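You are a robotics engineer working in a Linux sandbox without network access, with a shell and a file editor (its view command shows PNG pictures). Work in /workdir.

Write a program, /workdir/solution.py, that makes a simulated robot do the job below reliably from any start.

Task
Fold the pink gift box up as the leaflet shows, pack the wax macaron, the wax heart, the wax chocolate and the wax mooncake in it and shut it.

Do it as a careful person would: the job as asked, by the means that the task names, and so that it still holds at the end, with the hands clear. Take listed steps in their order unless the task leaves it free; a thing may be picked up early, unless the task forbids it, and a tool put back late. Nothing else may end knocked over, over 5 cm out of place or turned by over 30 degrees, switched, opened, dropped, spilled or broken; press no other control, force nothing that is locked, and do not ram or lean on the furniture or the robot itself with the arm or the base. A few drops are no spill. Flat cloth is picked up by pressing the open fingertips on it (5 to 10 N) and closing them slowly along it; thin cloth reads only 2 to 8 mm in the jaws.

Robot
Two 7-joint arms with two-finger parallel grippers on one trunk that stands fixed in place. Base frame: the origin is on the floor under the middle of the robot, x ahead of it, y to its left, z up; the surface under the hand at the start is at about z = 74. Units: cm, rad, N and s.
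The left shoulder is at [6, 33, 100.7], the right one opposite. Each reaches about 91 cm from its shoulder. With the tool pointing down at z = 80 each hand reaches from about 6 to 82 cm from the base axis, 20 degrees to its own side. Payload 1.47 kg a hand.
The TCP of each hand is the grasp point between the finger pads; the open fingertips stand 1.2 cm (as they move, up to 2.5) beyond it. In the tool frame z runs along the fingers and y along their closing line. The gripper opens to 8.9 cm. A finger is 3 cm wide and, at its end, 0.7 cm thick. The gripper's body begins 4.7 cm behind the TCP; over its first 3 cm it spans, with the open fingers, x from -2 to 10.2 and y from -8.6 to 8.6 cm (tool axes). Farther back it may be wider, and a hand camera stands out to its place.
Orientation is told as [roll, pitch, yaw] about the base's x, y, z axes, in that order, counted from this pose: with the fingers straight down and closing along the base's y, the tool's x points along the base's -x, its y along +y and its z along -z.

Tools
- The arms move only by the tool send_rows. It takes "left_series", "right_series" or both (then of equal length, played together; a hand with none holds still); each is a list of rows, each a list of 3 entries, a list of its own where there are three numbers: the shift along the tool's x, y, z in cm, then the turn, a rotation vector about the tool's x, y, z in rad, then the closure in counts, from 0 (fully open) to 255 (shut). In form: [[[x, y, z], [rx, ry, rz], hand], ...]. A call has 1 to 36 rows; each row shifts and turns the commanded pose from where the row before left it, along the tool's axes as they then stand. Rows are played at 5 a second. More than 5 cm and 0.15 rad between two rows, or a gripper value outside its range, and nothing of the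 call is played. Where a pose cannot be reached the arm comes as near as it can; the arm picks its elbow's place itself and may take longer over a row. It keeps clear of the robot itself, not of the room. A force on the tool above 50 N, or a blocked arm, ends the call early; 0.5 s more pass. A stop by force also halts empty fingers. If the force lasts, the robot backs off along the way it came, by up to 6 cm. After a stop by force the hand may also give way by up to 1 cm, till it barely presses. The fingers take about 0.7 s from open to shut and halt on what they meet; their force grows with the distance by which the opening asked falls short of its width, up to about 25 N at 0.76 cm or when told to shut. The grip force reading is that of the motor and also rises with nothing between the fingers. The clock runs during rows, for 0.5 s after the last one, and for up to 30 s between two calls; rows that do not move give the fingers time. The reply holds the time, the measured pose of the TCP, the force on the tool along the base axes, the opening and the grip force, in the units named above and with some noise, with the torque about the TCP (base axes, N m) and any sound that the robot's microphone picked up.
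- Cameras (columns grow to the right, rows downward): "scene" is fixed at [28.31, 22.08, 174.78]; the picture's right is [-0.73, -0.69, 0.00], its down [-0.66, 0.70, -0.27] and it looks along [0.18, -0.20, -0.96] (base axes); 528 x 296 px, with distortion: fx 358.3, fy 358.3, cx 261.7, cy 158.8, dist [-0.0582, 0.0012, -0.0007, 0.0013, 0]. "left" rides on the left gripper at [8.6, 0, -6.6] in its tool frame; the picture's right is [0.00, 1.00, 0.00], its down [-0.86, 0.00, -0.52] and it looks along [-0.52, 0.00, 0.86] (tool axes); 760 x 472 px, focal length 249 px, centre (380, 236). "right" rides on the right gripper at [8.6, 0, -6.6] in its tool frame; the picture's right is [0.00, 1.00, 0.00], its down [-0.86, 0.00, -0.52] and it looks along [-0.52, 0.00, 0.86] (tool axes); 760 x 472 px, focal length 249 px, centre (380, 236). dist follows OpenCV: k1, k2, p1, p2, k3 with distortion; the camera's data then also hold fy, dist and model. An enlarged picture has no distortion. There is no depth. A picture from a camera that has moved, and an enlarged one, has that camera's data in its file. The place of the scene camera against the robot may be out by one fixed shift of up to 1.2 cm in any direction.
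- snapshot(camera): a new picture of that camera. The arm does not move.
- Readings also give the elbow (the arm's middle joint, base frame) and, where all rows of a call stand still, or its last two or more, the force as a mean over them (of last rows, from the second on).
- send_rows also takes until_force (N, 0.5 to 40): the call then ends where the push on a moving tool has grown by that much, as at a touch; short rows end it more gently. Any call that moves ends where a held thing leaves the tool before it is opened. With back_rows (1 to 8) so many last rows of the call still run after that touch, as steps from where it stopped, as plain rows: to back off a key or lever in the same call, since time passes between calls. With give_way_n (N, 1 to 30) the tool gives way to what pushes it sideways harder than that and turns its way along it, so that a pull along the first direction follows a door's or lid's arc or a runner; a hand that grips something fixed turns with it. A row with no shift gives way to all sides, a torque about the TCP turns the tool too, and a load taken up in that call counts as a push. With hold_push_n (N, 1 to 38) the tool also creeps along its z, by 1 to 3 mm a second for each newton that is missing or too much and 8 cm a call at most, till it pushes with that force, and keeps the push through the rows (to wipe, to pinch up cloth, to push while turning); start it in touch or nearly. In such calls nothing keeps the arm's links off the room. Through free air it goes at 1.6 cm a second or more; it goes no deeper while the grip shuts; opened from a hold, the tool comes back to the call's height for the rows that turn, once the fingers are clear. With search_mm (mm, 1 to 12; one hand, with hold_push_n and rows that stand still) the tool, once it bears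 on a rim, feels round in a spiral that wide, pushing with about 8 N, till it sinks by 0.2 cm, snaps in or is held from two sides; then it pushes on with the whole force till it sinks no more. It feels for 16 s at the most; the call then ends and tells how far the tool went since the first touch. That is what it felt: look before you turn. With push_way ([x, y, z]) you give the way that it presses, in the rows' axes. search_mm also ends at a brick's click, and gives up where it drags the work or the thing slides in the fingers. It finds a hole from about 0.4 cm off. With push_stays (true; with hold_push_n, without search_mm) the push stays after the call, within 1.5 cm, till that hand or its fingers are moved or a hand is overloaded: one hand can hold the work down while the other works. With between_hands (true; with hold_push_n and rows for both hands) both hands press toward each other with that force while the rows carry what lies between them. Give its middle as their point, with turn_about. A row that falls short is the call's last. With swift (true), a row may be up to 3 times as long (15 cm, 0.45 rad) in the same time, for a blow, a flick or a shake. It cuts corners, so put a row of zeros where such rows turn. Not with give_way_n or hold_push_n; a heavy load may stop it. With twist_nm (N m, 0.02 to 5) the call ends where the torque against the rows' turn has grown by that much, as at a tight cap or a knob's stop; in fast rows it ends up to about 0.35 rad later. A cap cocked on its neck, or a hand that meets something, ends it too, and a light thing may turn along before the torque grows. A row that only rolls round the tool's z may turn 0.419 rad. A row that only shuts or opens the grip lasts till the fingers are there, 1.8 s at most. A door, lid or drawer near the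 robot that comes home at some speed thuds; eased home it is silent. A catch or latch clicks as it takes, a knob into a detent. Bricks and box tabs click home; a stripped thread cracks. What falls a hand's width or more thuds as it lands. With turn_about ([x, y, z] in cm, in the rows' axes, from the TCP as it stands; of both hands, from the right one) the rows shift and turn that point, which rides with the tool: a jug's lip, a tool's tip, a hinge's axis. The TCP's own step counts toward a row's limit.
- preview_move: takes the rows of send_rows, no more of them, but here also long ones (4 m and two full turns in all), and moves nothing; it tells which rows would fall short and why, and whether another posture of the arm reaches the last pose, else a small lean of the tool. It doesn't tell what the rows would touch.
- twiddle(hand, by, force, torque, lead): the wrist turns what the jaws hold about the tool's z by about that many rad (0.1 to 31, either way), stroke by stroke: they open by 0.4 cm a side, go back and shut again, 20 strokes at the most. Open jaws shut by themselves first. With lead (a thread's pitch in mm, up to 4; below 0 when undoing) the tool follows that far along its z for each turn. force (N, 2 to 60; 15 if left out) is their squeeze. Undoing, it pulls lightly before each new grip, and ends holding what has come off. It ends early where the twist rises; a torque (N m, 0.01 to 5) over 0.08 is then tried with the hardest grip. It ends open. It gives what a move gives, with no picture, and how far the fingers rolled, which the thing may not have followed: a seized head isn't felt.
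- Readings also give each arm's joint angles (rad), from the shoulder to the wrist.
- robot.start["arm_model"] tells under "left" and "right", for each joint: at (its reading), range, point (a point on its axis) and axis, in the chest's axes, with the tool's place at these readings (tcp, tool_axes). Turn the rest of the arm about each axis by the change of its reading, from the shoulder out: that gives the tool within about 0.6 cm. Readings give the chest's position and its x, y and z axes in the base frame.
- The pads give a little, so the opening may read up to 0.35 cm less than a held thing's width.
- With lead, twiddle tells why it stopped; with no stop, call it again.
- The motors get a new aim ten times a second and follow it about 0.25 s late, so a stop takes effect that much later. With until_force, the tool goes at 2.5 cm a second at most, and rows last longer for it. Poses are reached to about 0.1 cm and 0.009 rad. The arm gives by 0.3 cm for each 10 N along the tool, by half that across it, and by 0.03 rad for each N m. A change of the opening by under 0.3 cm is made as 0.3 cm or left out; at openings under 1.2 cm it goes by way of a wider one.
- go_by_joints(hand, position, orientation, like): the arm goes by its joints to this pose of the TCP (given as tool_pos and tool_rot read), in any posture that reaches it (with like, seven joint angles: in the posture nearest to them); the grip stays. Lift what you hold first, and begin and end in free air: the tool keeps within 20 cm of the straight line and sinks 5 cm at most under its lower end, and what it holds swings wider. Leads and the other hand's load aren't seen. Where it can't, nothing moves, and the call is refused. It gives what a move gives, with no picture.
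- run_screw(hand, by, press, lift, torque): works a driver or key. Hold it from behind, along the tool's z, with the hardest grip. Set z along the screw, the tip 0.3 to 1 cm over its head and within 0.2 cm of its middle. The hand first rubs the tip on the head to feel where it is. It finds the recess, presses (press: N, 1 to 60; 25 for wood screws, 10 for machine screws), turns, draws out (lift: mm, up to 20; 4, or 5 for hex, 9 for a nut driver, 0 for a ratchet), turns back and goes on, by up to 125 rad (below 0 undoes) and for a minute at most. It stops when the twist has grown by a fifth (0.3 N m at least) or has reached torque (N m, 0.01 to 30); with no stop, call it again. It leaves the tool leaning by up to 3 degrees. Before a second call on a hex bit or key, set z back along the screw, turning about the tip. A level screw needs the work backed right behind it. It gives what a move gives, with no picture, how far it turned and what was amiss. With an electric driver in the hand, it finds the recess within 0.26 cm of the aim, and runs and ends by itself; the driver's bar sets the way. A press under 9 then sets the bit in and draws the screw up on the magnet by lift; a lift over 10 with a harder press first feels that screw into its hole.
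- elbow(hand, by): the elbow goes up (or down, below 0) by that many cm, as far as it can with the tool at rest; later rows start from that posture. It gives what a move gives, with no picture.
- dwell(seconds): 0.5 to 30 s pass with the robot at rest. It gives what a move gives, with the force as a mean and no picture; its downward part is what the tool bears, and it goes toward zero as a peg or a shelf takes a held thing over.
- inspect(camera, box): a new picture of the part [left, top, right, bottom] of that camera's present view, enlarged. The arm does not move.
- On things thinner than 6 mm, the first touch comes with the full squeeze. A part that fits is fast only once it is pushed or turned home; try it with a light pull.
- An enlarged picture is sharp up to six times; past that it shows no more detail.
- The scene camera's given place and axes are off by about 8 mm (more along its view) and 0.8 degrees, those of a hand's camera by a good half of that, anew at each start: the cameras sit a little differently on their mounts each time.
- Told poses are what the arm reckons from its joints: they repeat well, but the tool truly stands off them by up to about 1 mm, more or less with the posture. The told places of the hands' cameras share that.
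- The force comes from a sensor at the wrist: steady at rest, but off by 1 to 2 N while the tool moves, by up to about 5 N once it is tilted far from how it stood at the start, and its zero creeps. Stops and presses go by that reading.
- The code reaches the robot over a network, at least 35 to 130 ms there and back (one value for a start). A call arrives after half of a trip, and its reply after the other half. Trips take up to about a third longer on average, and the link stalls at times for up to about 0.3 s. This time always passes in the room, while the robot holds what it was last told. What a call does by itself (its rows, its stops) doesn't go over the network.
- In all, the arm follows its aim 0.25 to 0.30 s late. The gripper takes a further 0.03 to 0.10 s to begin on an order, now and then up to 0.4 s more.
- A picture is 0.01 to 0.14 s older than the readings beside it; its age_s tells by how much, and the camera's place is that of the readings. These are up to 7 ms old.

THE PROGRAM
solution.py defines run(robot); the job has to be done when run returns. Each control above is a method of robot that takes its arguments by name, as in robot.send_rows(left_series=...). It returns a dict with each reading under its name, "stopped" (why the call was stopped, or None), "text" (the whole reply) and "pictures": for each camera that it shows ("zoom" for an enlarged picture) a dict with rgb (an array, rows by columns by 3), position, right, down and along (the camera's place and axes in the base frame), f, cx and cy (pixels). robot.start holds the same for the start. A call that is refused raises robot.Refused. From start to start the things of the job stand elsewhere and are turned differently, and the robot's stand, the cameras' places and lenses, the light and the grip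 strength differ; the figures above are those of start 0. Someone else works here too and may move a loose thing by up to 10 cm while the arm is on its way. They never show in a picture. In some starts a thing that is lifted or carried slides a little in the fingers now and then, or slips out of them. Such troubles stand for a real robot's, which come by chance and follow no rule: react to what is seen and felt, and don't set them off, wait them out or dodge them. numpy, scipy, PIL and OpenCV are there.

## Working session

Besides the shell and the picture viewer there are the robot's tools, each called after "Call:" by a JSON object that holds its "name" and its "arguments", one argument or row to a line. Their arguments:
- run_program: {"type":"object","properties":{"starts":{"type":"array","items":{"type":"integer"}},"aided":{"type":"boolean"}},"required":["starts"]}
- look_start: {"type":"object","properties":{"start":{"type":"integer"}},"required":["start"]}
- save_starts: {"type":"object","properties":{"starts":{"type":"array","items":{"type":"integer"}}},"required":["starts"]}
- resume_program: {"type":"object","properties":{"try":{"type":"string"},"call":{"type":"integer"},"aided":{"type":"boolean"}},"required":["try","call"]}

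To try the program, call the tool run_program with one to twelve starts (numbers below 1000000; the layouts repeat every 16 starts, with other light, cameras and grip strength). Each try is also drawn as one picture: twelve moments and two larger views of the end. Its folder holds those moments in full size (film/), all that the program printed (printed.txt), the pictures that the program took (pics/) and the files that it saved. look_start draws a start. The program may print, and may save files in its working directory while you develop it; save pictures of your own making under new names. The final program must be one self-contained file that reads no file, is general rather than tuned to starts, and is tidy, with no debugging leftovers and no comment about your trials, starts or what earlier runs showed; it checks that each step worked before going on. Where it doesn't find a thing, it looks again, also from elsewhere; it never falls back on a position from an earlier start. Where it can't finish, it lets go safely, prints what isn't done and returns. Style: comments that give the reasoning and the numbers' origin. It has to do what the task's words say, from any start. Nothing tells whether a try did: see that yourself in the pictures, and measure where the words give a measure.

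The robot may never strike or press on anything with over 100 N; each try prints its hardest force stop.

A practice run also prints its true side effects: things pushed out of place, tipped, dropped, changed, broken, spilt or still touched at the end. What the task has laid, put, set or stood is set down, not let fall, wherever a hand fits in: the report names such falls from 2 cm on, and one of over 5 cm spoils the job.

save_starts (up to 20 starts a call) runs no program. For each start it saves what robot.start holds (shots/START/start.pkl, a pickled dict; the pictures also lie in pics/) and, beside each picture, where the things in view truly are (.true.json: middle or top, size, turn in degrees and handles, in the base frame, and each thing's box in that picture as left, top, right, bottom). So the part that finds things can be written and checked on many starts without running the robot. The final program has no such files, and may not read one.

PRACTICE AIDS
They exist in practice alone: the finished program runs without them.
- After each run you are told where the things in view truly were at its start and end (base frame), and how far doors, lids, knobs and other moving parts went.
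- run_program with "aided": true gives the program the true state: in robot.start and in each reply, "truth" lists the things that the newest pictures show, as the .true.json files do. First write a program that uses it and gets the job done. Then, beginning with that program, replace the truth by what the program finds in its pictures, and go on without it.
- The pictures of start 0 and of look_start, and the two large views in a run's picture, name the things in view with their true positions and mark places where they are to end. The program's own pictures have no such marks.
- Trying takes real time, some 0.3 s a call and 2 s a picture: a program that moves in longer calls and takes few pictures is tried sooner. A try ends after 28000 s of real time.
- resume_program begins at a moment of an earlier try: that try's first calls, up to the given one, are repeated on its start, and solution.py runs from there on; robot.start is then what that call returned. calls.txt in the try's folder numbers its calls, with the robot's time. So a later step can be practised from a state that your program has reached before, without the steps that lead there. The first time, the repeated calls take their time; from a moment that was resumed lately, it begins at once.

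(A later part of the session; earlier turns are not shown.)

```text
truly, at the start (base frame, cm): pink gift box middle [58.9, 0.7, 74.1], turned -180.0 degrees; wax macaron middle [56.9, 24.2, 75.0], turned -178.0 degrees; pink gift box inside top [58.9, 0.5, 74.3], turned -180.0 degrees; wax heart middle [70.4, 27.2, 74.9], turned 27.0 degrees; wax chocolate middle [62.6, -31.1, 74.8], turned -98.0 degrees; wax mooncake middle [55.1, -28.9, 74.9], turned 81.0 degrees; pink gift box right lid wing middle [50.4, -14.8, 74.1], turned to 0.0 degrees (shut 90.0, open 0.0); pink gift box lid flap middle [59.1, -21.4, 74.1], turned to 0.0 degrees (shut 90.0, open 0.0); pink gift box lid middle [59.0, -14.5, 74.1], turned to -0.0 degrees (shut 90.0, open 0.0); pink gift box right front ear middle [49.2, 8.6, 74.1], turned to -0.0 degrees (shut 90.0, open 0.0); pink gift box right back ear middle [49.4, -7.2, 74.1], turned to 0.0 degrees (shut 90.0, open 0.0); pink gift box back wall middle [58.9, -7.2, 74.1], turned to -0.0 degrees (shut 90.0, open 0.0); pink gift box inner wall middle [58.8, 13.1, 74.1], turned to 0.0 degrees (shut 90.0, open 0.0); pink gift box wall top middle [58.8, 10.9, 74.1], turned to -0.0 degrees (shut 90.0, open 0.0); pink gift box right side middle [49.3, 0.6, 74.1], turned to 0.0 degrees (shut 90.0, open 0.0); core pin middle [52.0, 35.5, 77.3], turned -90.0 degrees
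truly, at the end (base frame, cm): pink gift box middle [50.8, 1.1, 74.1], turned -179.0 degrees; pink gift box inside top [50.8, 0.9, 74.3], turned -179.0 degrees; core pin middle [52.0, 35.5, 77.3], turned -90.0 degrees; core pin middle [52.0, 39.5, 77.3], turned -90.0 degrees; core pin middle [52.0, 43.5, 77.3], turned -90.0 degrees; pin block middle [52.0, 41.5, 75.0], turned -90.0 degrees; core pin middle [52.0, 47.5, 77.3], turned -90.0 degrees; brass thumb nut middle [62.0, 37.5, 74.8], turned -90.0 degrees; pink gift box wall top middle [50.6, 6.7, 78.0], turned to 90.9 degrees (shut 90.0, open 0.0); pink gift box front wall middle [50.6, 7.0, 76.1], turned to 89.3 degrees (shut 90.0, open 0.0); pink gift box lid flap middle [50.6, 5.9, 76.6], turned to 84.5 degrees (shut 90.0, open 0.0); pink gift box inner wall middle [50.6, 6.4, 76.1], turned to 89.8 degrees (shut 90.0, open 0.0); brass thumb nut middle [62.0, 45.0, 74.8], turned -90.0 degrees; pink gift box back wall middle [50.9, -4.9, 76.1], turned to 86.7 degrees (shut 90.0, open 0.0); pink gift box left front ear middle [55.9, 6.8, 76.1], turned to 89.5 degrees (shut 90.0, open 0.0); pink gift box right side middle [43.1, 0.9, 76.1], turned to 89.0 degrees (shut 90.0, open 0.0)
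truly, parts that move: pink gift box right lid wing turns from 90 (shut) to 0 (open) degrees: 0 at the start, 0 to 162.5 on the way, 96.7 at the end; pink gift box lid flap turns from 90 (shut) to 0 (open) degrees: 0 at the start, -2.2 to 104.9 on the way, 84.5 at the end; pink gift box lid turns from 90 (shut) to 0 (open) degrees: -0 at the start, -3.1 to 93 on the way, 92.9 at the end; pink gift box right front ear turns from 90 (shut) to 0 (open) degrees: -0 at the start, -25.1 to 153.1 on the way, 89.5 at the end; pink gift box right back ear turns from 90 (shut) to 0 (open) degrees: 0 at the start, -25.1 to 152.2 on the way, 89.2 at the end; pink gift box back wall turns from 90 (shut) to 0 (open) degrees: -0 at the start, -0 to 90.7 on the way, 86.7 at the end; pink gift box inner wall turns from 90 (shut) to 0 (open) degrees: 0 at the start, 0 to 109.4 on the way, 89.8 at the end; pink gift box wall top turns from 90 (shut) to 0 (open) degrees: -0 at the start, -0.1 to 98.6 on the way, 90.9 at the end
559 end calls 559 clock 941.4 real 849

start 55: the program ran to its end; ended at 1106 s after 647 calls; force stops 0; side effects: none; picture: runs/098_start55/film.png
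truly, at the start (base frame, cm): pink gift box middle [59.1, -0.5, 74.1], turned 164.0 degrees; wax macaron middle [56.3, 20.9, 75.0], turned 23.0 degrees; pink gift box inside top [59.1, -0.7, 74.3], turned 164.0 degrees; wax heart middle [69.5, 28.0, 74.9], turned -59.0 degrees; wax chocolate middle [58.4, -31.8, 74.8], turned 64.0 degrees; wax mooncake middle [75.9, -11.6, 74.9], turned 64.0 degrees; core pin middle [57.0, 35.5, 77.3], turned -90.0 degrees; core pin middle [57.0, 39.5, 77.3], turned -90.0 degrees; core pin middle [57.0, 43.5, 77.3], turned -90.0 degrees; pink gift box right front ear middle [52.1, 9.8, 74.1], turned to -0.0 degrees (shut 90.0, open 0.0); pin block middle [57.0, 41.5, 75.0], turned -90.0 degrees; core pin middle [57.0, 47.5, 77.3], turned -90.0 degrees; pink gift box right lid wing middle [46.6, -13.1, 74.1], turned to 0.0 degrees (shut 90.0, open 0.0); pink gift box inner wall middle [62.5, 11.4, 74.1], turned to 0.0 degrees (shut 90.0, open 0.0); brass thumb nut middle [67.0, 37.5, 74.8], turned -90.0 degrees; pink gift box lid flap middle [53.1, -21.8, 74.1], turned to 0.0 degrees (shut 90.0, open 0.0)
truly, at the end (base frame, cm): pink gift box middle [56.7, 1.3, 74.1], turned 180.0 degrees; pink gift box inside top [56.7, 1.2, 74.3], turned 180.0 degrees; core pin middle [57.0, 35.5, 77.3], turned -90.0 degrees; core pin middle [57.0, 39.5, 77.3], turned -90.0 degrees; core pin middle [57.0, 43.5, 77.3], turned -90.0 degrees; pin block middle [57.0, 41.5, 75.0], turned -90.0 degrees; core pin middle [57.0, 47.5, 77.3], turned -90.0 degrees; pink gift box right front ear middle [51.4, 6.9, 76.1], turned to 89.5 degrees (shut 90.0, open 0.0); pink gift box wall top middle [56.7, 6.9, 78.0], turned to 92.0 degrees (shut 90.0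, open 0.0); pink gift box front wall middle [56.7, 7.3, 76.1], turned to 89.3 degrees (shut 90.0, open 0.0); brass thumb nut middle [67.0, 37.5, 74.8], turned -90.0 degrees; pink gift box inner wall middle [56.7, 6.6, 76.1], turned to 88.7 degrees (shut 90.0, open 0.0); pink gift box lid flap middle [56.7, 6.2, 76.5], turned to 84.0 degrees (shut 90.0, open 0.0); pink gift box back wall middle [56.7, -4.7, 76.1], turned to 86.8 degrees (shut 90.0, open 0.0); pink gift box right side middle [49.0, 1.3, 76.1], turned to 89.3 degrees (shut 90.0, open 0.0); pink gift box right lid wing middle [49.6, 0.9, 76.6], turned to 94.3 degrees (shut 90.0, open 0.0)
truly, parts that move: pink gift box right front ear turns from 90 (shut) to 0 (open) degrees: -0 at the start, -21.3 to 152.9 on the way, 89.5 at the end; pink gift box right lid wing turns from 90 (shut) to 0 (open) degrees: 0 at the start, 0 to 163.2 on the way, 94.3 at the end; pink gift box inner wall turns from 90 (shut) to 0 (open) degrees: 0 at the start, 0 to 108.2 on the way, 88.7 at the end; pink gift box lid flap turns from 90 (shut) to 0 (open) degrees: 0 at the start, -5 to 106.4 on the way, 84 at the end; pink gift box right side turns from 90 (shut) to 0 (open) degrees: 0 at the start, -0.8 to 143.4 on the way, 89.3 at the end; pink gift box wall top turns from 90 (shut) to 0 (open) degrees: -0 at the start, -0.2 to 98.2 on the way, 92 at the end; pink gift box front wall turns from 90 (shut) to 0 (open) degrees: -0 at the start, -0.1 to 90.9 on the way, 89.3 at the end; pink gift box lid turns from 90 (shut) to 0 (open) degrees: -0 at the start, -4 to 93.6 on the way, 93.5 at the end
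647 end calls 647 clock 1105.6 real 1037

start 56: the program ran to its end; ended at 1005 s after 604 calls; force stops 0; side effects: none; picture: runs/098_start56/film.png
truly, at the start (base frame, cm): pink gift box middle [64.3, 4.9, 74.1], turned -171.0 degrees; wax macaron middle [56.9, 24.8, 75.0], turned 175.0 degrees; pink gift box inside top [64.3, 4.7, 74.3], turned -171.0 degrees; wax heart middle [67.6, 28.0, 74.9], turned -36.0 degrees; wax chocolate middle [52.8, -19.4, 74.8], turned -59.0 degrees; wax mooncake middle [46.1, -16.2, 74.9], turned -165.0 degrees; core pin middle [52.0, 35.5, 77.3], turned -90.0 degrees; pink gift box right front ear middle [53.6, 11.3, 74.1], turned to -0.0 degrees (shut 90.0, open 0.0); core pin middle [52.0, 39.5, 77.3], turned -90.0 degrees; pink gift box right side middle [54.8, 3.4, 74.1], turned to 0.0 degrees (shut 90.0, open 0.0); pink gift box inner wall middle [62.4, 17.2, 74.1], turned to 0.0 degrees (shut 90.0, open 0.0); pink gift box wall top middle [62.8, 14.9, 74.1], turned to -0.0 degrees (shut 90.0, open 0.0); pink gift box right back ear middle [56.0, -4.3, 74.1], turned to 0.0 degrees (shut 90.0, open 0.0); pink gift box front wall middle [63.1, 12.7, 74.1], turned to -0.0 degrees (shut 90.0, open 0.0); pink gift box right lid wing middle [58.1, -11.7, 74.1], turned to 0.0 degrees (shut 90.0, open 0.0); core pin middle [52.0, 43.5, 77.3], turned -90.0 degrees
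truly, at the end (base frame, cm): pink gift box middle [51.4, 1.1, 74.1], turned -178.0 degrees; pink gift box inside top [51.4, 0.9, 74.3], turned -178.0 degrees; core pin middle [52.0, 35.5, 77.3], turned -90.0 degrees; core pin middle [52.0, 39.5, 77.3], turned -90.0 degrees; core pin middle [52.0, 43.5, 77.3], turned -90.0 degrees; pin block middle [52.0, 41.5, 75.0], turned -90.0 degrees; brass thumb nut middle [62.0, 37.5, 74.8], turned -90.0 degrees; pink gift box wall top middle [51.2, 6.7, 78.0], turned to 91.6 degrees (shut 90.0, open 0.0); pink gift box front wall middle [51.2, 7.0, 76.1], turned to 89.3 degrees (shut 90.0, open 0.0); pink gift box inner wall middle [51.2, 6.4, 76.1], turned to 89.1 degrees (shut 90.0, open 0.0); pink gift box lid flap middle [51.3, 5.9, 76.5], turned to 84.0 degrees (shut 90.0, open 0.0); brass thumb nut middle [62.0, 45.0, 74.8], turned -90.0 degrees; pink gift box back wall middle [51.6, -4.9, 76.1], turned to 86.8 degrees (shut 90.0, open 0.0); pink gift box left front ear middle [56.5, 6.9, 76.1], turned to 89.5 degrees (shut 90.0, open 0.0); pink gift box right side middle [43.8, 0.8, 76.1], turned to 89.2 degrees (shut 90.0, open 0.0); pink gift box right lid wing middle [44.4, 0.4, 76.6], turned to 95.7 degrees (shut 90.0, open 0.0)
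truly, parts that move: pink gift box right front ear turns from 90 (shut) to 0 (open) degrees: -0 at the start, -27.9 to 153.5 on the way, 89.5 at the end; pink gift box right side turns from 90 (shut) to 0 (open) degrees: 0 at the start, 0 to 146.2 on the way, 89.2 at the end; pink gift box inner wall turns from 90 (shut) to 0 (open) degrees: 0 at the start, 0 to 109.5 on the way, 89.1 at the end; pink gift box wall top turns from 90 (shut) to 0 (open) degrees: -0 at the start, -0.2 to 98.5 on the way, 91.6 at the end; pink gift box right back ear turns from 90 (shut) to 0 (open) degrees: 0 at the start, -27.9 to 152.4 on the way, 89.2 at the end; pink gift box front wall turns from 90 (shut) to 0 (open) degrees: -0 at the start, -0.1 to 90.7 on the way, 89.3 at the end; pink gift box right lid wing turns from 90 (shut) to 0 (open) degrees: 0 at the start, -0.2 to 161.3 on the way, 95.7 at the end; pink gift box lid flap turns from 90 (shut) to 0 (open) degrees: 0 at the start, -4.1 to 104.6 on the way, 84 at the end
604 end calls 604 clock 1005.0 real 949

start 58: the program ran to its end; ended at 1031 s after 641 calls; force stops 0; side effects: none; picture: runs/098_start58/film.png
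truly, at the start (base frame, cm): pink gift box middle [55.3, 0.3, 74.1], turned -147.0 degrees; wax macaron middle [55.9, 21.9, 75.0], turned 170.0 degrees; pink gift box inside top [55.4, 0.1, 74.3], turned -147.0 degrees; wax heart middle [46.3, 19.3, 74.9], turned 171.0 degrees; wax chocolate middle [47.9, -17.9, 74.8], turned 169.0 degrees; wax mooncake middle [54.8, -31.8, 74.9], turned -98.0 degrees; core pin middle [47.0, 30.5, 77.3], turned -90.0 degrees; core pin middle [47.0, 34.5, 77.3], turned -90.0 degrees; core pin middle [47.0, 38.5, 77.3], turned -90.0 degrees; pink gift box inner wall middle [48.6, 10.7, 74.1], turned to 0.0 degrees (shut 90.0, open 0.0); pink gift box wall top middle [49.8, 8.8, 74.1], turned to -0.0 degrees (shut 90.0, open 0.0); pink gift box right back ear middle [51.5, -11.5, 74.1], turned to 0.0 degrees (shut 90.0, open 0.0); pink gift box right lid wing middle [56.5, -17.4, 74.1], turned to 0.0 degrees (shut 90.0, open 0.0); pin block middle [47.0, 36.5, 75.0], turned -90.0 degrees; pink gift box front wall middle [51.1, 6.9, 74.1], turned to -0.0 degrees (shut 90.0, open 0.0); core pin middle [47.0, 42.5, 77.3], turned -90.0 degrees
truly, at the end (base frame, cm): pink gift box middle [47.5, 1.6, 74.1], turned -179.0 degrees; pink gift box inside top [47.5, 1.5, 74.3], turned -179.0 degrees; core pin middle [47.0, 30.5, 77.3], turned -90.0 degrees; core pin middle [47.0, 34.5, 77.3], turned -90.0 degrees; core pin middle [47.0, 38.5, 77.3], turned -90.0 degrees; core pin middle [47.0, 42.5, 77.3], turned -90.0 degrees; pin block middle [47.0, 36.5, 75.0], turned -90.0 degrees; brass thumb nut middle [57.0, 32.5, 74.8], turned -90.0 degrees; brass thumb nut middle [57.0, 40.0, 74.8], turned -90.0 degrees; pink gift box wall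 top middle [47.5, 7.2, 78.0], turned to 92.3 degrees (shut 90.0, open 0.0); pink gift box front wall middle [47.4, 7.6, 76.1], turned to 89.3 degrees (shut 90.0, open 0.0); pink gift box inner wall middle [47.5, 6.9, 76.1], turned to 88.4 degrees (shut 90.0, open 0.0); pink gift box lid flap middle [47.5, 6.4, 76.5], turned to 84.2 degrees (shut 90.0, open 0.0); pink gift box left front ear middle [52.7, 7.3, 76.1], turned to 89.5 degrees (shut 90.0, open 0.0); pink gift box back wall middle [47.6, -4.4, 76.1], turned to 86.8 degrees (shut 90.0, open 0.0); pink gift box lid middle [47.5, 0.9, 78.0], turned to 93.3 degrees (shut 90.0, open 0.0)
truly, parts that move: pink gift box inner wall turns from 90 (shut) to 0 (open) degrees: 0 at the start, 0 to 99.8 on the way, 88.4 at the end; pink gift box wall top turns from 90 (shut) to 0 (open) degrees: -0 at the start, -0.2 to 98.5 on the way, 92.3 at the end; pink gift box right back ear turns from 90 (shut) to 0 (open) degrees: 0 at the start, -27.9 to 151.8 on the way, 89.2 at the end; pink gift box right lid wing turns from 90 (shut) to 0 (open) degrees: 0 at the start, -0.2 to 165 on the way, 98.2 at the end; pink gift box front wall turns from 90 (shut) to 0 (open) degrees: -0 at the start, -0.1 to 90.9 on the way, 89.3 at the end; pink gift box left front ear turns from 90 (shut) to 0 (open) degrees: -0 at the start, -20 to 151.9 on the way, 89.5 at the end; pink gift box right front ear turns from 90 (shut) to 0 (open) degrees: -0 at the start, -27.9 to 156 on the way, 89.5 at the end; pink gift box right side turns from 90 (shut) to 0 (open) degrees: 0 at the start, 0 to 146.3 on the way, 89.3 at the end
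641 end calls 641 clock 1031.0 real 946

start 59: the program ran to its end; ended at 971 s after 582 calls; force stops 0; side effects: none; picture: runs/098_start59/film.png
truly, at the start (base frame, cm): pink gift box middle [47.4, 8.8, 74.1], turned 176.0 degrees; wax macaron middle [38.9, 27.9, 75.0], turned 155.0 degrees; pink gift box inside top [47.4, 8.6, 74.3], turned 176.0 degrees; wax heart middle [59.6, 26.6, 74.9], turned 157.0 degrees; wax chocolate middle [47.3, -26.3, 74.8], turned 99.0 degrees; wax mooncake middle [56.7, -31.0, 74.9], turned -98.0 degrees; brass thumb nut middle [52.0, 37.5, 74.8], turned -90.0 degrees; core pin middle [42.0, 35.5, 77.3], turned -90.0 degrees; core pin middle [42.0, 39.5, 77.3], turned -90.0 degrees; core pin middle [42.0, 43.5, 77.3], turned -90.0 degrees; pink gift box inner wall middle [48.3, 21.1, 74.1], turned to 0.0 degrees (shut 90.0, open 0.0); brass thumb nut middle [52.0, 45.0, 74.8], turned -90.0 degrees; pink gift box wall top middle [48.2, 18.9, 74.1], turned to -0.0 degrees (shut 90.0, open 0.0); pink gift box left front ear middle [57.6, 16.0, 74.1], turned to -0.0 degrees (shut 90.0, open 0.0); pin block middle [42.0, 41.5, 75.0], turned -90.0 degrees; pink gift box lid flap middle [45.9, -13.3, 74.1], turned to 0.0 degrees (shut 90.0, open 0.0)
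truly, at the end (base frame, cm): pink gift box middle [47.7, 3.0, 74.1], turned -176.0 degrees; pink gift box inside top [47.7, 2.8, 74.3], turned -176.0 degrees; core pin middle [42.0, 35.5, 77.3], turned -90.0 degrees; core pin middle [42.0, 39.5, 77.3], turned -90.0 degrees; core pin middle [42.0, 43.5, 77.3], turned -90.0 degrees; pin block middle [42.0, 41.5, 75.0], turned -90.0 degrees; brass thumb nut middle [52.0, 37.5, 74.8], turned -90.0 degrees; core pin middle [42.0, 47.5, 77.3], turned -90.0 degrees; pink gift box wall top middle [47.3, 8.6, 78.0], turned to 92.2 degrees (shut 90.0, open 0.0); pink gift box front wall middle [47.3, 8.9, 76.1], turned to 89.3 degrees (shut 90.0, open 0.0); pink gift box inner wall middle [47.3, 8.3, 76.1], turned to 88.5 degrees (shut 90.0, open 0.0); pink gift box lid flap middle [47.3, 7.8, 76.4], turned to 83.7 degrees (shut 90.0, open 0.0); pink gift box left front ear middle [52.5, 8.9, 76.1], turned to 89.5 degrees (shut 90.0, open 0.0); pink gift box lid middle [47.7, 2.3, 78.0], turned to 93.8 degrees (shut 90.0, open 0.0); pink gift box back wall middle [48.1, -3.0, 76.1], turned to 86.8 degrees (shut 90.0, open 0.0); pink gift box right side middle [40.0, 2.5, 76.1], turned to 89.4 degrees (shut 90.0, open 0.0)
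truly, parts that move: pink gift box inner wall turns from 90 (shut) to 0 (open) degrees: 0 at the start, -0.1 to 108.6 on the way, 88.5 at the end; pink gift box wall top turns from 90 (shut) to 0 (open) degrees: -0 at the start, -0.4 to 98.4 on the way, 92.2 at the end; pink gift box left front ear turns from 90 (shut) to 0 (open) degrees: -0 at the start, -21.2 to 151.3 on the way, 89.5 at the end; pink gift box lid flap turns from 90 (shut) to 0 (open) degrees: 0 at the start, -10.1 to 109.9 on the way, 83.7 at the end; pink gift box front wall turns from 90 (shut) to 0 (open) degrees: -0 at the start, -0.1 to 90.8 on the way, 89.3 at the end; pink gift box right front ear turns from 90 (shut) to 0 (open) degrees: -0 at the start, -30.1 to 152.5 on the way, 89.5 at the end; pink gift box right side turns from 90 (shut) to 0 (open) degrees: 0 at the start, 0 to 146.8 on the way, 89.4 at the end; pink gift box left side turns from 90 (shut) to 0 (open) degrees: 0 at the start, 0 to 143.4 on the way, 89.4 at the end
582 end calls 582 clock 971.1 real 915

start 60: the program ran to its end; ended at 956 s after 544 calls; force stops 0; side effects: none; picture: runs/098_start60/film.png
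truly, at the start (base frame, cm): pink gift box middle [50.7, 4.9, 74.1], turned 162.0 degrees; wax macaron middle [41.5, 26.8, 75.0], turned 9.0 degrees; pink gift box inside top [50.7, 4.8, 74.3], turned 162.0 degrees; wax heart middle [53.2, 25.3, 74.9], turned 79.0 degrees; wax chocolate middle [65.7, -35.4, 74.8], turned 74.0 degrees; wax mooncake middle [68.8, -28.9, 74.9], turned -93.0 degrees; pink gift box right front ear middle [44.1, 15.5, 74.1], turned to -0.0 degrees (shut 90.0, open 0.0); pink gift box right side middle [41.6, 7.9, 74.1], turned to 0.0 degrees (shut 90.0, open 0.0); pink gift box front wall middle [53.2, 12.4, 74.1], turned to -0.0 degrees (shut 90.0, open 0.0); pink gift box wall top middle [53.9, 14.6, 74.1], turned to -0.0 degrees (shut 90.0, open 0.0); pink gift box inner wall middle [54.6, 16.8, 74.1], turned to 0.0 degrees (shut 90.0, open 0.0); pink gift box right back ear middle [39.2, 0.5, 74.1], turned to 0.0 degrees (shut 90.0, open 0.0); pink gift box lid flap middle [43.9, -16.1, 74.1], turned to 0.0 degrees (shut 90.0, open 0.0); core pin middle [47.0, 35.5, 77.3], turned -90.0 degrees; pink gift box back wall middle [48.3, -2.6, 74.1], turned to -0.0 degrees (shut 90.0, open 0.0); pink gift box lid middle [46.0, -9.5, 74.1], turned to -0.0 degrees (shut 90.0, open 0.0)
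truly, at the end (base frame, cm): pink gift box middle [51.5, 0.2, 74.1], turned -173.0 degrees; pink gift box inside top [51.5, 0.0, 74.3], turned -173.0 degrees; core pin middle [47.0, 35.5, 77.3], turned -90.0 degrees; pin block middle [47.0, 41.5, 75.0], turned -90.0 degrees; brass thumb nut middle [57.0, 37.5, 74.8], turned -90.0 degrees; pink gift box wall top middle [50.8, 5.7, 78.0], turned to 93.4 degrees (shut 90.0, open 0.0); pink gift box front wall middle [50.8, 6.1, 76.1], turned to 89.3 degrees (shut 90.0, open 0.0); pink gift box inner wall middle [50.8, 5.4, 76.1], turned to 87.2 degrees (shut 90.0, open 0.0); pink gift box back wall middle [52.3, -5.8, 76.1], turned to 86.9 degrees (shut 90.0, open 0.0); pink gift box lid flap middle [50.9, 5.0, 76.2], turned to 82.7 degrees (shut 90.0, open 0.0); pink gift box left front ear middle [56.0, 6.4, 76.1], turned to 89.5 degrees (shut 90.0, open 0.0); pink gift box right lid wing middle [44.6, -1.2, 76.5], turned to 97.3 degrees (shut 90.0, open 0.0); pink gift box right side middle [43.9, -0.8, 76.1], turned to 90.8 degrees (shut 90.0, open 0.0); pink gift box lid middle [51.6, -0.5, 77.9], turned to 94.8 degrees (shut 90.0, open 0.0); pink gift box left back ear middle [57.6, -4.7, 76.1], turned to 89.2 degrees (shut 90.0, open 0.0); pink gift box left lid wing middle [58.5, 0.5, 76.5], turned to 96.7 degrees (shut 90.0, open 0.0)
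truly, parts that move: pink gift box right front ear turns from 90 (shut) to 0 (open) degrees: -0 at the start, -52 to 154 on the way, 89.5 at the end; pink gift box right side turns from 90 (shut) to 0 (open) degrees: 0 at the start, 0 to 152.2 on the way, 90.8 at the end; pink gift box front wall turns from 90 (shut) to 0 (open) degrees: -0 at the start, -0.1 to 90.9 on the way, 89.3 at the end; pink gift box wall top turns from 90 (shut) to 0 (open) degrees: -0 at the start, -0.2 to 98.8 on the way, 93.4 at the end; pink gift box inner wall turns from 90 (shut) to 0 (open) degrees: 0 at the start, 0 to 108.6 on the way, 87.2 at the end; pink gift box right back ear turns from 90 (shut) to 0 (open) degrees: 0 at the start, -51.9 to 151.7 on the way, 89.3 at the end; pink gift box lid flap turns from 90 (shut) to 0 (open) degrees: 0 at the start, -8.7 to 106.1 on the way, 82.7 at the end; pink gift box back wall turns from 90 (shut) to 0 (open) degrees: -0 at the start, -0 to 90.7 on the way, 86.9 at the end
544 end calls 544 clock 955.8 real 887
```

```bash
cd /workdir; for s in 53 55 60; do echo "== $s"; grep '^##' runs/098_start$s/log.txt | grep -v 'left the tool' | cut -c1-200; done; for s in 48 49 50 51 52 54 56 58 59; do echo "== $s $(grep -c '^## plan' runs/098_start$s/log.txt)"; grep '^##' runs/098_start$s/log.txt | grep -v 'left the tool' | grep -v '^## \(look\|plan\|survey\|places\|end\|The box\)' | cut -c1-200; done
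```

```text
== 53
## survey edge 37.75 [ 51.95   0.97 211.19] mac[66.9 23.9][ 0.1 -0.1] hea[45.3 20.2][ 0.5 -0.1] cho[ 65.6 -26.1][-0.1 -0. ] moo[ 54.1 -24.5][-0.1 -0.1]
## places [(44.0, 0.0), (47.05, 0.0), (47.05, 1.0)]
## plan 16 right mooncake [ 54.  -24.4] -> [ 54.4 -27.6] pick 10 put 6 lean 0
## look 148 stand_by:972 s0.93 [44.31  0.21  0.36] err [-0.09  0.01 -0.64] fs89/85 fbe-6/-9 ffe-6/-9 ns86/85 nbe-12/-11 nfe-12/-11
## look 205 stand_by:972 s0.95 [47.55 -0.08  0.3 ] err [-0.05  0.02 -0.7 ] fs78/78 ns80/79 fbe89/89 ffe91/88 nbe88/88 nfe91/90
## look 250 stand_by:972 s0.94 [47.3  -0.21  0.42] err [-0.   -0.01 -0.58] fw49/48 wt13/13 iw-1/1
## look 316 stand_by:972 s0.86 [47.29 -0.07  1.54] err [-0.01  0.03 -0.46] fw88/89 wt89/90 iw90/89
## plan 318 right chocolate [ 65.5 -26.2] -> [57.6 12.4] pick 135 put 86 lean 0
## plan 340 right mooncake [ 54.4 -27.7] -> [42.4 12.4] pick 36 put 36 lean 0
## look 386 stand_by:972 s0.92 [47.26 -0.15  1.31] err [ 0.06  0.05 -0.69] bw45/0 lid0/1
## look 446 stand_by:972 s0.90 [47.58 -0.29  1.85] err [-0.02  0.01 -0.15] bw38/44 lid3/0 fw96/97 nw98/98 fla36/37
## plan 447 left macaron [66.9 23.9] -> [50.9 -3.2] pick 131 put 91 lean 0
## plan 464 left heart [45.3 20.3] -> [44.5 -3.5] pick 32 put 91 lean 0
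## Trying again, since the heart's place is not as it was
## plan 500 left heart [45.3 20.3] -> [43.8 -2. ] pick 32 put 89 lean 0
## plan 517 left chocolate [57.5 12.2] -> [50.1  2.7] pick 86 put 89 lean 0
## plan 523 left chocolate [61.5 13.2] -> [50.1  2.7] pick 85 put 89 lean 0
## plan 526 left chocolate [65.4 14.1] -> [50.1  2.7] pick 85 put 89 lean 0
## plan 542 left mooncake [42.4 12.6] -> [43.9  2.5] pick 60 put 89 lean 24
## look 622 stand_by:972 s0.79 [46.83  2.26  0.6 ] err [ 0.03 -0.04 -0.4 ] bw86/87 lid93/93 fla83/84
## The box is folded, packed and shut.
## end calls 626 clock 1035.1 real 925
== 55
## survey edge 47.75 [ 59.13  -0.52 164.18] mac[56.3 20.9][-0. -0.] hea[69.8 28.2][0.3 0.2] cho[ 58.3 -31.8][-0.1 -0. ] moo[ 75.9 -11.7][-0.  -0.1]
## places [(52.75, -4.0), (57.05, -4.0), (57.05, 1.0)]
## look 125 stand_by:972 s0.93 [52.53 -4.52  1.17] err [-0.07  0.08  0.17] fs80/85 fbe-1/-7 ffe-4/-7 ns86/86 nbe-9/-9 nfe-10/-9
## plan 127 right chocolate [ 58.4 -31.8] -> [ 58.4 -32.8] pick 63 put 0 lean 0
## look 206 stand_by:972 s0.95 [57.78 -3.92  0.46] err [-0.12  0.08  0.46] fs79/79 ns80/80 fbe87/88 ffe90/89 nbe89/89 nfe90/89
## look 249 stand_by:972 s0.94 [57.57 -4.09  0.23] err [-0.03  0.01  0.23] fw48/46 wt12/14 iw-1/1
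## look 326 stand_by:972 s0.86 [57.47 -3.72  2.36] err [-0.03  0.08  0.36] fw88/89 wt89/91 iw90/88
## plan 328 right chocolate [ 58.3 -32.9] -> [52.4 12.4] pick 0 put 0 lean 0
## plan 350 right mooncake [ 75.8 -11.7] -> [51.6 17.6] pick 46 put 77 lean 24
## plan 360 right mooncake [ 75.8 -11.6] -> [51.6 17.6] pick 47 put 77 lean 24
## plan 363 right mooncake [ 72.5 -19.6] -> [51.6 17.6] pick 41 put 47 lean 0
## look 423 stand_by:972 s0.90 [57.04  0.91 -0.02] err [-0.06  0.01 -0.02] bw46/0 lid1/1
## look 482 stand_by:972 s0.88 [57.14  0.83 -0.24] err [ 0.04  0.13 -0.24] bw40/45 lid1/0 fw74/73 nw97/96 fla37/38
## look 508 stand_by:972 s0.90 [57.11  0.72 -0.66] err [0.01 0.02 0.34] bw44/41 lid2/0 fw93/93 nw95/96 fla30/30
## plan 509 left macaron [56.2 21. ] -> [60.3 -2.3] pick 26 put 89 lean 0
## plan 526 left heart [69.7 28.3] -> [53.9 -2.4] pick 115 put 89 lean 0
## plan 544 left chocolate [52.3 12.2] -> [60.2  2.5] pick 89 put 89 lean 0
## plan 561 left mooncake [51.5 17.6] -> [54.   2.3] pick 81 put 89 lean 0
## look 643 stand_by:972 s0.77 [56.74  1.3   0.17] err [0.04 0.   0.17] bw87/87 lid92/94 fla83/84
## The box is folded, packed and shut.
## end calls 647 clock 1105.6 real 1037
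== 60
## survey edge 37.75 [ 50.76   4.92 162.11] mac[41.5 26.8][ 0. -0.] hea[52.9 25.3][-0.3  0. ] cho[ 65.8 -35.4][ 0.1 -0. ] moo[ 68.9 -28.9][0.1 0. ]
## places [(52.0, 0.0), (52.0, 0.0), (52.0, 1.0)]
## look 112 stand_by:972 s0.94 [52.08 -0.87  3.35] err [-0.02  0.03  0.35] fs88/84 fbe-9/-7 ffe-8/-7 ns91/91 nbe-28/-28 nfe-28/-28
## look 160 stand_by:972 s0.96 [51.88 -0.88  3.47] err [-0.02  0.02  0.47] fs77/77 ns85/85 fbe90/89 ffe90/88 nbe89/89 nfe92/90
## look 205 stand_by:972 s0.94 [51.74 -1.03  3.21] err [ 0.04 -0.03  0.21] fw48/47 wt14/16 iw2/1
## look 274 stand_by:972 s0.86 [51.61 -0.66  5.37] err [ 0.01 -0.06  0.37] fw88/89 wt89/93 iw90/86
## plan 276 right chocolate [ 65.8 -35.2] -> [57.6 12.4] pick -14 put -78 lean 0
## plan 299 right mooncake [ 68.9 -28.9] -> [47.2 12.4] pick 13 put 17 lean 0
## look 345 stand_by:972 s0.91 [51.51 -0.72  5.9 ] err [ 0.01 -0.02  0.9 ] bw44/0 lid2/1
## look 405 stand_by:972 s0.88 [51.96 -0.84  6.86] err [-0.04  0.06 -0.14] bw37/44 lid5/0 fw96/98 nw97/98 fla35/38
## plan 406 left macaron [41.3 26.8] -> [55.5 -3.4] pick 100 put 96 lean 0
## plan 423 left heart [53.  25.3] -> [49.2 -4.4] pick 80 put 96 lean 0
## plan 441 left chocolate [57.2 12.6] -> [54.7  1.3] pick 102 put 96 lean 0
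## plan 458 left mooncake [47.1 12.2] -> [48.6  0.3] pick 73 put 96 lean 12
## look 540 stand_by:972 s0.79 [51.61  0.09  7.42] err [ 0.11 -0.11  0.42] bw86/87 lid94/95 fla83/83
## The box is folded, packed and shut.
## end calls 544 clock 955.8 real 887
== 48 9
== 49 6
== 50 6
== 51 12
== 52 8
== 54 7
== 56 8
== 58 9
== 59 7
```

```bash
cd /workdir; grep -H 'left the tool' runs/0[6-9]*/log.txt | grep -v '^[^ ]*:##' | grep 'bring\|pick_up\|put_down' | cut -c1-150; echo; grep -H -i 'thud' runs/0[6-9]*/log.txt | grep -v ':##' | cut -c1-120 | head -20; ls runs/098_start53; cat src/c_box.py
```

```text
runs/083_start4/log.txt:481 851 bring:1155<put_down:1169 send | l [-12.75 -14.98   1.9 ] F[ 0.  -0.5 -0.2] w0.00 | r [10.24 30.59 23.56] F[-1.6  0.9  
runs/088_start24/log.txt:492 851 bring:1165<put_down:1186 send | l [ -3.8  -19.98   1.78] F[-0.5 -0.5  1.5] w0.00 | r [11.13 29.96 23.59] F[-0.1  0.3 
runs/098_start54/log.txt:278 427 bring:1190<put_down:1211 send | l [  8.45 -30.05  23.55] F[-0.1  0.1  0.2] w0.00/20 | r [ -7.02 -11.19   4.45] F[ 1.4

calls.txt
film
film.png
log.txt
looks.pkl
pics
printed.txt
solution.py
state_014.pkl
state_036.pkl
state_048.pkl
state_060.pkl
state_062.pkl
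state_066.pkl
state_070.pkl
state_148.pkl
state_160.pkl
state_205.pkl
state_250.pkl
state_316.pkl
state_338.pkl
state_361.pkl
state_386.pkl
state_446.pkl
state_485.pkl
state_499.pkl
state_564.pkl
state_622.pkl

# ---------------------------------------------------------------------------- the box

def mirrored(half):
    return half + [(-u, v) for u, v in reversed(half)]


def blank_panels():
    """name: (parent, point on its crease, way from the crease into the panel, outline).

    All in the flat blank's u and v, measured in enlarged pictures of it.
    """
    panels = {
        "base": (None, None, None, mirrored([(7.65, -5.9), (7.65, 5.9)])),
        "front wall": ("base", (0, -5.9), (0, -1), mirrored([(7.8, -5.9), (7.8, -9.8)])),
        "wall top": ("front wall", (0, -9.8), (0, -1), mirrored([(7.4, -9.8), (7.4, -10.5)])),
        "inner wall": ("wall top", (0, -10.5), (0, -1), mirrored(
            [(7.4, -10.5), (7.15, -14.2), (5.9, -14.2), (5.8, -14.5), (2.7, -14.5), (2.6, -14.2)])),
        "back wall": ("base", (0, 5.9), (0, 1), mirrored([(7.7, 5.9), (7.7, 9.8)])),
        "lid": ("back wall", (0, 9.8), (0, 1), mirrored([(7.25, 9.8), (7.25, 20.65)])),
        "flap": ("lid", (0, 20.65), (0, 1), mirrored([(6.8, 20.65), (5.6, 23.8)])),
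    }
    wing = [(7.25, 10.4), (7.9, 10.55), (8.5, 11.0), (9.15, 11.75), (9.75, 12.65), (10.37, 13.95),
            (10.37, 18.85), (7.25, 20.05)]
    for name, s in (("near", 1), ("far", -1)):
        side = [(7.65, -5.6), (11.6, -5.6), (11.6, 5.6), (7.65, 5.6)]
        panels[name + " side"] = ("base", (s * 7.65, 0), (s, 0), [(s * u, v) for u, v in side])
        panels[name + " wing"] = ("lid", (s * 7.25, 0), (s, 0), [(s * u, v) for u, v in wing])
        for end, e, tip in (("back", 1, 10.3), ("front", -1, 10.6)):
            ear = [(7.97, 5.6), (11.42, 5.6), (11.42, tip - 2.05), (10.45, tip), (7.97, tip)]
            panels[f"{name} {end} ear"] = (
                name + " side", (0, e * 5.6), (0, e), [(s * u, e * v) for u, v in ear])
    return panels


PANELS = blank_panels()
NAMES = list(PANELS)
HALF = 0.15  # half the card's thickness; the creases lie in its middle


class Blank:
    """The flat blank as a raster of panel numbers, with points along its panels' edges."""

    CELL, CORNER = 0.05, vec(-13, -16)

    def __init__(self):
        self.raster = np.full((820, 520), -1, np.int16)
        for number, panel in enumerate(PANELS.values()):
            outline = np.round((np.array(panel[3]) - self.CORNER) / self.CELL).astype(np.int32)
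            cv2.fillPoly(self.raster, [outline], number)
        rows = []
        for number, panel in enumerate(PANELS.values()):
            outline = np.array(panel[3], float)
            sense = np.sign(cv2.contourArea(np.float32(outline), oriented=True))
            for a, b in zip(outline, np.roll(outline, -1, 0)):
                count = int(norm(b - a) / 0.45)
                outward = sense * unit([b[1] - a[1], a[0] - b[0]])
                rows += [[number, *(a + (b - a) * (i + 0.5) / count), *outward]
                         for i in range(count)]
        rows = np.array(rows)
        self.panel, self.point, self.outward = rows[:, 0].astype(int), rows[:, 1:3], rows[:, 3:]
        corners = [(n, *corner) for n, panel in enumerate(PANELS.values()) for corner in panel[3]]
        self.corner_panel, self.corner = np.int32(corners)[:, 0], np.array(corners)[:, 1:]
        self.cut = self.panel_at(self.point + 0.1 * self.outward) < 0
        grid = np.mgrid[-11:11.1:1.8, -13.6:24:1.8].reshape(2, -1).T
        self.inside = grid[self.panel_at(grid) >= 0]

    def panel_at(self, points):
        cells = np.round(np.clip((points - self.CORNER) / self.CELL, 0, [519, 819])).astype(int)
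        return self.raster[cells[..., 1], cells[..., 0]]


BLANK = Blank()


class Box:
    """The box as it is believed to stand: place, yaw and the angle of every crease."""

    def __init__(self, x, y, yaw):
        self.state = dict.fromkeys(NAMES[1:], 0.0) | {"x": x, "y": y, "yaw": yaw}

    def __getitem__(self, key):
        return self.state[key]

    def __setitem__(self, key, value):
        self.state[key] = float(value)

    @property
    def origin(self):
        return vec(self["x"], self["y"], TABLE)

    @property
    def axes(self):
        return turn(Z, self["yaw"])

    def to_world(self, points):
        return self.origin + np.asarray(points, float) @ self.axes.T

    def from_world(self, points):
        return (points - self.origin) @ self.axes

    def toward(self, goal, share):
        """The x, y and yaw of a place that share of the way to the goal."""
        x, y, _ = self.origin + share * (goal.origin - self.origin)
        return {"x": x, "y": y, "yaw": self["yaw"] + share * wrap(goal["yaw"] - self["yaw"])}

    def placings(self):
        """Per panel the turn and shift that take flat (u, v, off its middle) to the world."""
        placed = {"base": (self.axes, self.origin + HALF * Z)}
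        for name in NAMES[1:]:
            parent, point, way, _ = PANELS[name]
            axes, shift = placed[parent]
            folded = axes @ turn(vec(way[1], -way[0], 0), self[name])
            placed[name] = folded, shift + (axes - folded) @ vec(*point, 0)
        return tuple(map(np.array, zip(*placed.values())))

    def points(self, panel, flat, off=0.0):
        axes, shifts = self.placings()
        local = np.column_stack([flat, np.broadcast_to(off, len(flat))])
        return np.einsum("nij,nj->ni", axes[panel], local) + shifts[panel]

    def blocked(self, picture, pixels, depth=np.inf, but=-1):
        """Which of the pixels show a panel, other than `but`, nearer than that depth."""
        rays, place = picture.rays(pixels), picture.place
        hit = np.zeros(len(pixels), bool)
        for number, (axes, shift) in enumerate(zip(*self.placings())):
            start, way = (place - shift) @ axes, rays @ axes
            slope = np.where(abs(way[:, 2]) < 1e-6, 1e-6, way[:, 2])
            enter, leave = np.sort((vec(-HALF, HALF)[:, None] - start[2]) / slope, 0)
            # A ray that runs along inside the card is tried where it passes the panel's middle.
            middle = BLANK.corner[BLANK.corner_panel == number].mean(0)
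            passing = np.clip(way[:, :2] @ (middle - start[:2]) / (way ** 2).sum(1), enter, leave)
            for far in (enter, passing, leave):
                on = BLANK.panel_at(start[:2] + far[:, None] * way[:, :2]) == number
                hit |= on & (far > 0) & (far < depth) & (but != number)
        return hit

    def edges(self, picture, reach, panels=None):
        """Look for the panels' edges in a picture, within `reach` cm of where they should be.

        An edge can be seen where the pink ends: against the background, or at the card's
        black and white cut face. Returns those edge points and what was found for each.
        """
        keep = np.isin(BLANK.panel, range(len(NAMES)) if panels is None else panels)
        panel, flat, outward = BLANK.panel[keep], BLANK.point[keep], BLANK.outward[keep]
        normals = self.placings()[0][panel][:, :, 2]
        middle = self.points(panel, flat)
        face = HALF * np.sign(((picture.place - middle) * normals).sum(1))
        pixel = picture.project(self.points(panel, flat, face))
        along = picture.project(self.points(panel, flat + 0.1 * outward[:, ::-1] * [1, -1], face))
        across = (along - pixel)[:, ::-1] * [1, -1]
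        across /= np.linalg.norm(across, axis=1, keepdims=True) + 1e-9
        inner = picture.project(self.points(panel, flat - 0.6 * outward, face))
        room = ((pixel - inner) * across).sum(1)
        across *= np.sign(room)[:, None]
        cut_width = ((picture.project(self.points(panel, flat, -face)) - pixel) * across).sum(1)
        depth = (middle - picture.place) @ picture.axes[:, 2]
        on_cut = BLANK.cut[keep] & (cut_width > 2.5)
        on_outline = ~self.blocked(picture, pixel + 3 * across)
        seen = (on_cut | on_outline) & (abs(room) > 2) & (depth > 3) & picture.shows(pixel, 8)
        seen &= ~self.blocked(picture, pixel - 1.5 * across, depth - 0.4, panel)
        seen &= picture.read(picture.finger, pixel - 3 * across) < 0.3
        panel, flat, face, pixel, across, depth = (
            a[seen] for a in (panel, flat, face, pixel, across, depth))

        scale = picture.focal / depth  # pixels to the cm
        steps = np.maximum(reach * scale, 1.5)[:, None] * np.linspace(-1, 1, 25)

        def line(layer, offsets):
            return picture.read(layer, pixel[:, None] + offsets[..., None] * across[:, None])

        def fall(offsets):
            return line(picture.flush, offsets - 1) - line(picture.flush, offsets + 1)

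        ends = (line(picture.pink, steps - 2.5) > 0.6) & (line(picture.pink, steps + 2) < 0.55)
        strength = np.where(ends, fall(steps), 0) * np.linspace(1, 0.6, 13)[abs(np.arange(-12, 13))]
        best = strength.argmax(1)
        near = steps[np.arange(len(best)), best, None] + np.linspace(-1.5, 1.5, 7)
        weight = np.maximum(fall(near), 0) ** 2 + 1e-9
        offset = (near * weight).sum(1) / weight.sum(1)
        return {"panel": panel, "flat": flat, "face": face, "across": across, "scale": scale,
                "target": pixel + offset[:, None] * across, "offset": offset,
                "found": (strength.max(1) > 0.03) & (abs(offset) < steps[:, -1] + 0.5)}

    def support(self, pictures):
        """The share of the edge points that should be visible and are found."""
        found = np.concatenate([self.edges(p, 0.25)["found"] for p in pictures])
        return found.sum() / (len(found) + 4)

    def overlap(self, picture):
        """By how many pixels the pink outweighs the rest within the model's silhouette."""
        pixels = picture.project(self.points(BLANK.corner_panel, BLANK.corner))
        pixels = np.int32(np.round(np.clip(pixels, -3000, 3000)))
        mask = np.zeros(picture.pink.shape, np.uint8)
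        for number in range(len(NAMES)):
            cv2.fillPoly(mask, [pixels[BLANK.corner_panel == number]], 1)
        mask = mask > 0
        return (2 * picture.pink[mask] - 1) @ (1 - picture.finger[mask])

    def fit(self, pictures, creases=(), cameras=(), reach=1.0):
        """Move the model onto the edges in the pictures by robust Gauss-Newton steps.

        Place and yaw are free, and so are the creases and camera mounts named. Other creases
        may give a little, unless they are still flat.
        """
        # Each unknown comes with the size of change that is to be expected of it.
        unknowns = [(self.state, "x", 1), (self.state, "y", 1), (self.state, "yaw", 3)]
        unknowns += [(self.state, name, 10 if name in creases else 1.5)
                     for name in NAMES[1:] if name in creases or self[name]]
        unknowns += [(camera.mount, i, 0.3) for camera in cameras for i in range(6)]
        spread = vec(*(size for _, _, size in unknowns))
        first = vec(*(store[key] for store, key, _ in unknowns))
        for reach in np.geomspace(reach, 0.25, 6):
            matches = [(p, self.edges(p, reach)) for p in pictures]

            def misses():
                return np.concatenate([
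                    ((p.project(self.points(m["panel"], m["flat"], m["face"])) - m["target"])
                     * m["across"]).sum(1)[m["found"]] for p, m in matches])

            miss, slopes = misses(), []
            for store, key, size in unknowns:
                store[key] += 0.01 * size
                slopes.append((misses() - miss) / 0.01)
                store[key] -= 0.01 * size
            slopes = np.array(slopes).T
            moved = (vec(*(store[key] for store, key, _ in unknowns)) - first) / spread
            step = np.zeros(len(unknowns))
            for slack in (12 * reach, 6 * reach, 4 * reach):  # pixels
                weighted = slopes.T / (1 + ((miss + slopes @ step) / slack) ** 2) ** 2
                step = -np.linalg.solve(weighted @ slopes + 4 * np.eye(len(step)),
                                        weighted @ miss + 4 * moved)
            for (store, key, size), change in zip(unknowns, step):
                store[key] += change * size
        return self.support(pictures)

    def scan(self, pictures, creases, options):
        """Give the creases that row of angles which suits silhouettes and edges best.

        Where the pictures do not tell, the row nearest to the believed angles wins.
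        """
        panels = [i for i, name in enumerate(NAMES) if {name, PANELS[name][0]} & set(creases)]
        believed = vec(*(self[name] for name in creases))

        def score(angles):
            self.state.update(zip(creases, angles))
            found = np.concatenate([self.edges(p, 0.3, panels)["found"] for p in pictures])
            return (found.sum() - 0.6 * len(found) + sum(map(self.overlap, pictures)) / 50
                    - 0.15 * min(norm(angles - believed), 30))

        self.state.update(zip(creases, max(options, key=score)))

    def search(self, pictures, span, swing):
        """Coarse search for place and yaw: pink on the panels and none just around them."""
        inside = self.points(BLANK.panel_at(BLANK.inside), BLANK.inside)
        ring = self.points(BLANK.panel, BLANK.point + 1.2 * BLANK.outward)[BLANK.cut][::3]
        shifts = np.mgrid[-span:span + 0.1, -span:span + 0.1, 0:1].reshape(3, -1).T[:, None]
        yaws = self["yaw"] + np.arange(-swing, swing + 0.1, 4)
        score = np.zeros((len(yaws), len(shifts)))
        for picture in pictures:
            outside = ring[~self.blocked(picture, picture.project(ring))]
            for points, sign in ((inside, 1), (outside, -0.5)):
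                local = self.from_world(points)
                for i, yaw in enumerate(yaws):
                    pixels = picture.project(self.origin + local @ turn(Z, yaw).T + shifts)
                    score[i] += sign * picture.read(picture.pink, pixels).sum(1)
        i, j = np.unravel_index(score.argmax(), score.shape)
        self["x"], self["y"] = (self.origin + shifts[j, 0])[:2]
        self["yaw"] = yaws[i]
```

```bash
cd /workdir; sed -n '/^271 /,/^300 /p' runs/098_start54/log.txt | sed 's/| l \[[^|]*|/|/' | cut -c1-260
```

```text
271 picture:796<pick_up:1161 snapshot right
272 414 pick_up:1168<carry:1238 send | r [-10.36  31.47   5.61] F[ 1.2 -0.4  0.3] w4.92/0 | ([51.3, 0.0], -178.0, 0) fbe89
273 picture:796<pick_up:1161 snapshot right
274 414 pick_up:1168<carry:1238 send | r [-10.3   31.4    3.13] F[ 1.  -0.4  0.2] w4.92/0 | ([51.3, 0.0], -178.0, 0) fbe89
275 416 pick_up:1169<carry:1238 send | r [-10.32  31.38   0.48] F[ 1.3 -0.4 -0.3] w4.92/0 | ([51.3, 0.0], -178.0, 0) fbe89
276 418 grip:652<pick_up:1172 send | r [-10.27  31.42   0.38] F[ 1.2 -0.4 -0.1] w3.20/28 | ([51.3, 0.0], -178.0, 0) fbe89
277 425 bring:1190<put_down:1211 send | r [-8.58 -6.79  5.73] F[ 1.3 -0.  -0.8] w3.20/28 | ([51.3, 0.0], -178.0, 0) fw89 wt88 iw90 ns89 nbe88 fs89 fbe89 ffe90
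278 427 bring:1190<put_down:1211 send | r [ -7.02 -11.19   4.45] F[ 1.4 -0.5  0.1] w0.00/23 | ([51.3, 0.0], -178.0, 0) fw89 wt88 iw90 ns89 nbe88 fs89 fbe89 ffe90 stopped in row 7 (right hand): the held thing left the tool; the commanded pose is now the measure
##   ! 278 bring:1190<put_down:1211 stopped in row 7 (right hand): the held thing left the tool; the commanded pose is now the measured one
279 429 grip:652<put_down:1219 send | r [ -6.99 -11.15   4.49] F[ 1.3 -0.4 -0.3] w4.00/0 | ([51.3, 0.0], -178.0, 0) fw89 wt88 iw90 ns89 nbe88 fs89 fbe89 ffe90
280 430 rise:708<carry:1243 send | r [ -7.04 -11.18   9.02] F[ 0.9 -0.6 -0.3] w4.00/0 | ([51.3, 0.0], -178.0, 0) fw89 wt88 iw90 ns89 nbe88 fs89 fbe89 ffe90
281 picture:796<carry:1245 snapshot right
carried mac[57.  24.2][0.1 0. ] hea[70.4 27.4][-0.   0.2] cho[58.3 10.1][ 0.  -0.1] moo[ 55.  -28.7][-0.1  0.2]
282 431 rise:708<hover:965 send | r [ -6.99 -11.14   9.93] F[ 1.1 -0.4 -0.3] w4.00/0 | ([51.3, 0.0], -178.0, 0) fw89 wt88 iw90 ns89 nbe88 fs89 fbe89 ffe90
283 432 rise:708<travel:723 send | r [ -7.02 -11.17  11.98] F[ 1.4 -0.7 -0.1] w4.00/0 | ([51.3, 0.0], -178.0, 0) fw89 wt88 iw90 ns89 nbe88 fs89 fbe89 ffe90
284 434 swing:714<travel:724 go_b | r [-0.03 12.06 12.04] F[ 1.  -0.5 -0.2] w4.00/0 | ([51.3, 0.0], -178.0, 0) wt88 ns89 nbe88 fs89 fbe89
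285 435 swing:718<travel:724 send | r [-0.03 12.04 12.01] F[ 1.1 -0.4 -0.2] w0.00/23 | ([51.3, 0.0], -178.0, 0) wt88 ns89 nbe88 fs89 fbe89
286 437 swing:714<travel:724 go_b | r [-0.   11.98 11.98] F[ 1.2 -0.2 -0.2] w0.00/23 | ([51.3, 0.0], -178.0, 0) fw89 wt88 iw90 ns89 nbe88 fs89 fbe89 ffe90
287 picture:796<look:926 snapshot left
288 picture:796<look:926 snapshot right
look 288 stand_by:972<settle:1071 s0.84 [51.32  0.1   1.48] err [ 0.02  0.1  -0.52] 
289 439 rise:708<step_aside:981 send | r [ 0.02 12.02 20.07] F[ 1.2 -0.6 -0.2] w0.00/23 | ([51.3, 0.0], -178.0, 0) fw89 wt88 iw90 ns89 nbe88 fs89 fbe89 ffe90
290 441 swing:714<step_aside:982 go_b | r [10.06 29.83 23.56] F[ 1.3 -0.1 -0.2] w0.00/22 | ([51.3, 0.0], -178.0, 0) fw89 wt88 iw90 ns89 nbe88 fs89 fbe89 ffe90
## plan 290 left chocolate [58.4 10.2] -> [58.4 12.4] pick -88 put -81 lean 0
291 445 swing:714<pick_up:1159 go_b | r [10.06 29.83 23.57] F[ 1.3 -0.4 -0.5] w0.00/22 | ([51.3, 0.0], -178.0, 0) fw89 wt88 iw90 ns89 nbe88 fs89 fbe89 ffe90
292 446 swing:718<pick_up:1159 send | r [10.06 29.83 23.57] F[ 1.3 -0.4 -0.4] w0.00/22 | ([51.3, 0.0], -178.0, 0) fw89 wt88 iw90 ns89 nbe88 fs89 fbe89 ffe90
293 picture:796<pick_up:1161 snapshot left
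294 447 pick_up:1168<carry:1238 send | r [10.06 29.83 23.57] F[ 1.1 -0.4 -0.4] w0.00/22 | ([51.3, 0.0], -178.0, 0) fw89 wt88 iw90 ns89 nbe88 fs89 fbe89 ffe90
295 picture:796<pick_up:1161 snapshot left
296 448 pick_up:1168<carry:1238 send | r [10.06 29.83 23.57] F[ 1.3 -0.7 -0.3] w0.00/22 | ([51.3, 0.0], -178.0, 0) fw89 wt88 iw90 ns89 nbe88 fs89 fbe89 ffe90
297 450 pick_up:1169<carry:1238 send | r [10.06 29.83 23.57] F[ 1.2 -0.2 -0.2] w0.00/23 | ([51.3, 0.0], -178.0, 0) fw89 wt88 iw90 ns89 nbe88 fs89 fbe89 ffe90
298 451 grip:652<pick_up:1172 send | r [10.06 29.83 23.57] F[ 1.2 -0.3 -0.3] w0.00/22 | ([51.3, 0.0], -178.0, 0) fw89 wt88 iw90 ns89 nbe88 fs89 fbe89 ffe90
299 454 bring:1190<put_down:1211 send | r [10.05 29.83 23.57] F[ 1.4 -0.2 -0.4] w0.00/22 | ([51.3, 0.0], -178.0, 0) fw89 wt88 iw90 ns89 nbe88 fs89 fbe89 ffe90
300 455 bring:1200<put_down:1211 send | r [10.06 29.83 23.57] F[ 1.3 -0.2 -0.5] w0.00/23 | ([51.3, 0.0], -178.0, 0) fw89 wt88 iw90 ns89 nbe88 fs89 fbe89 ffe90
```

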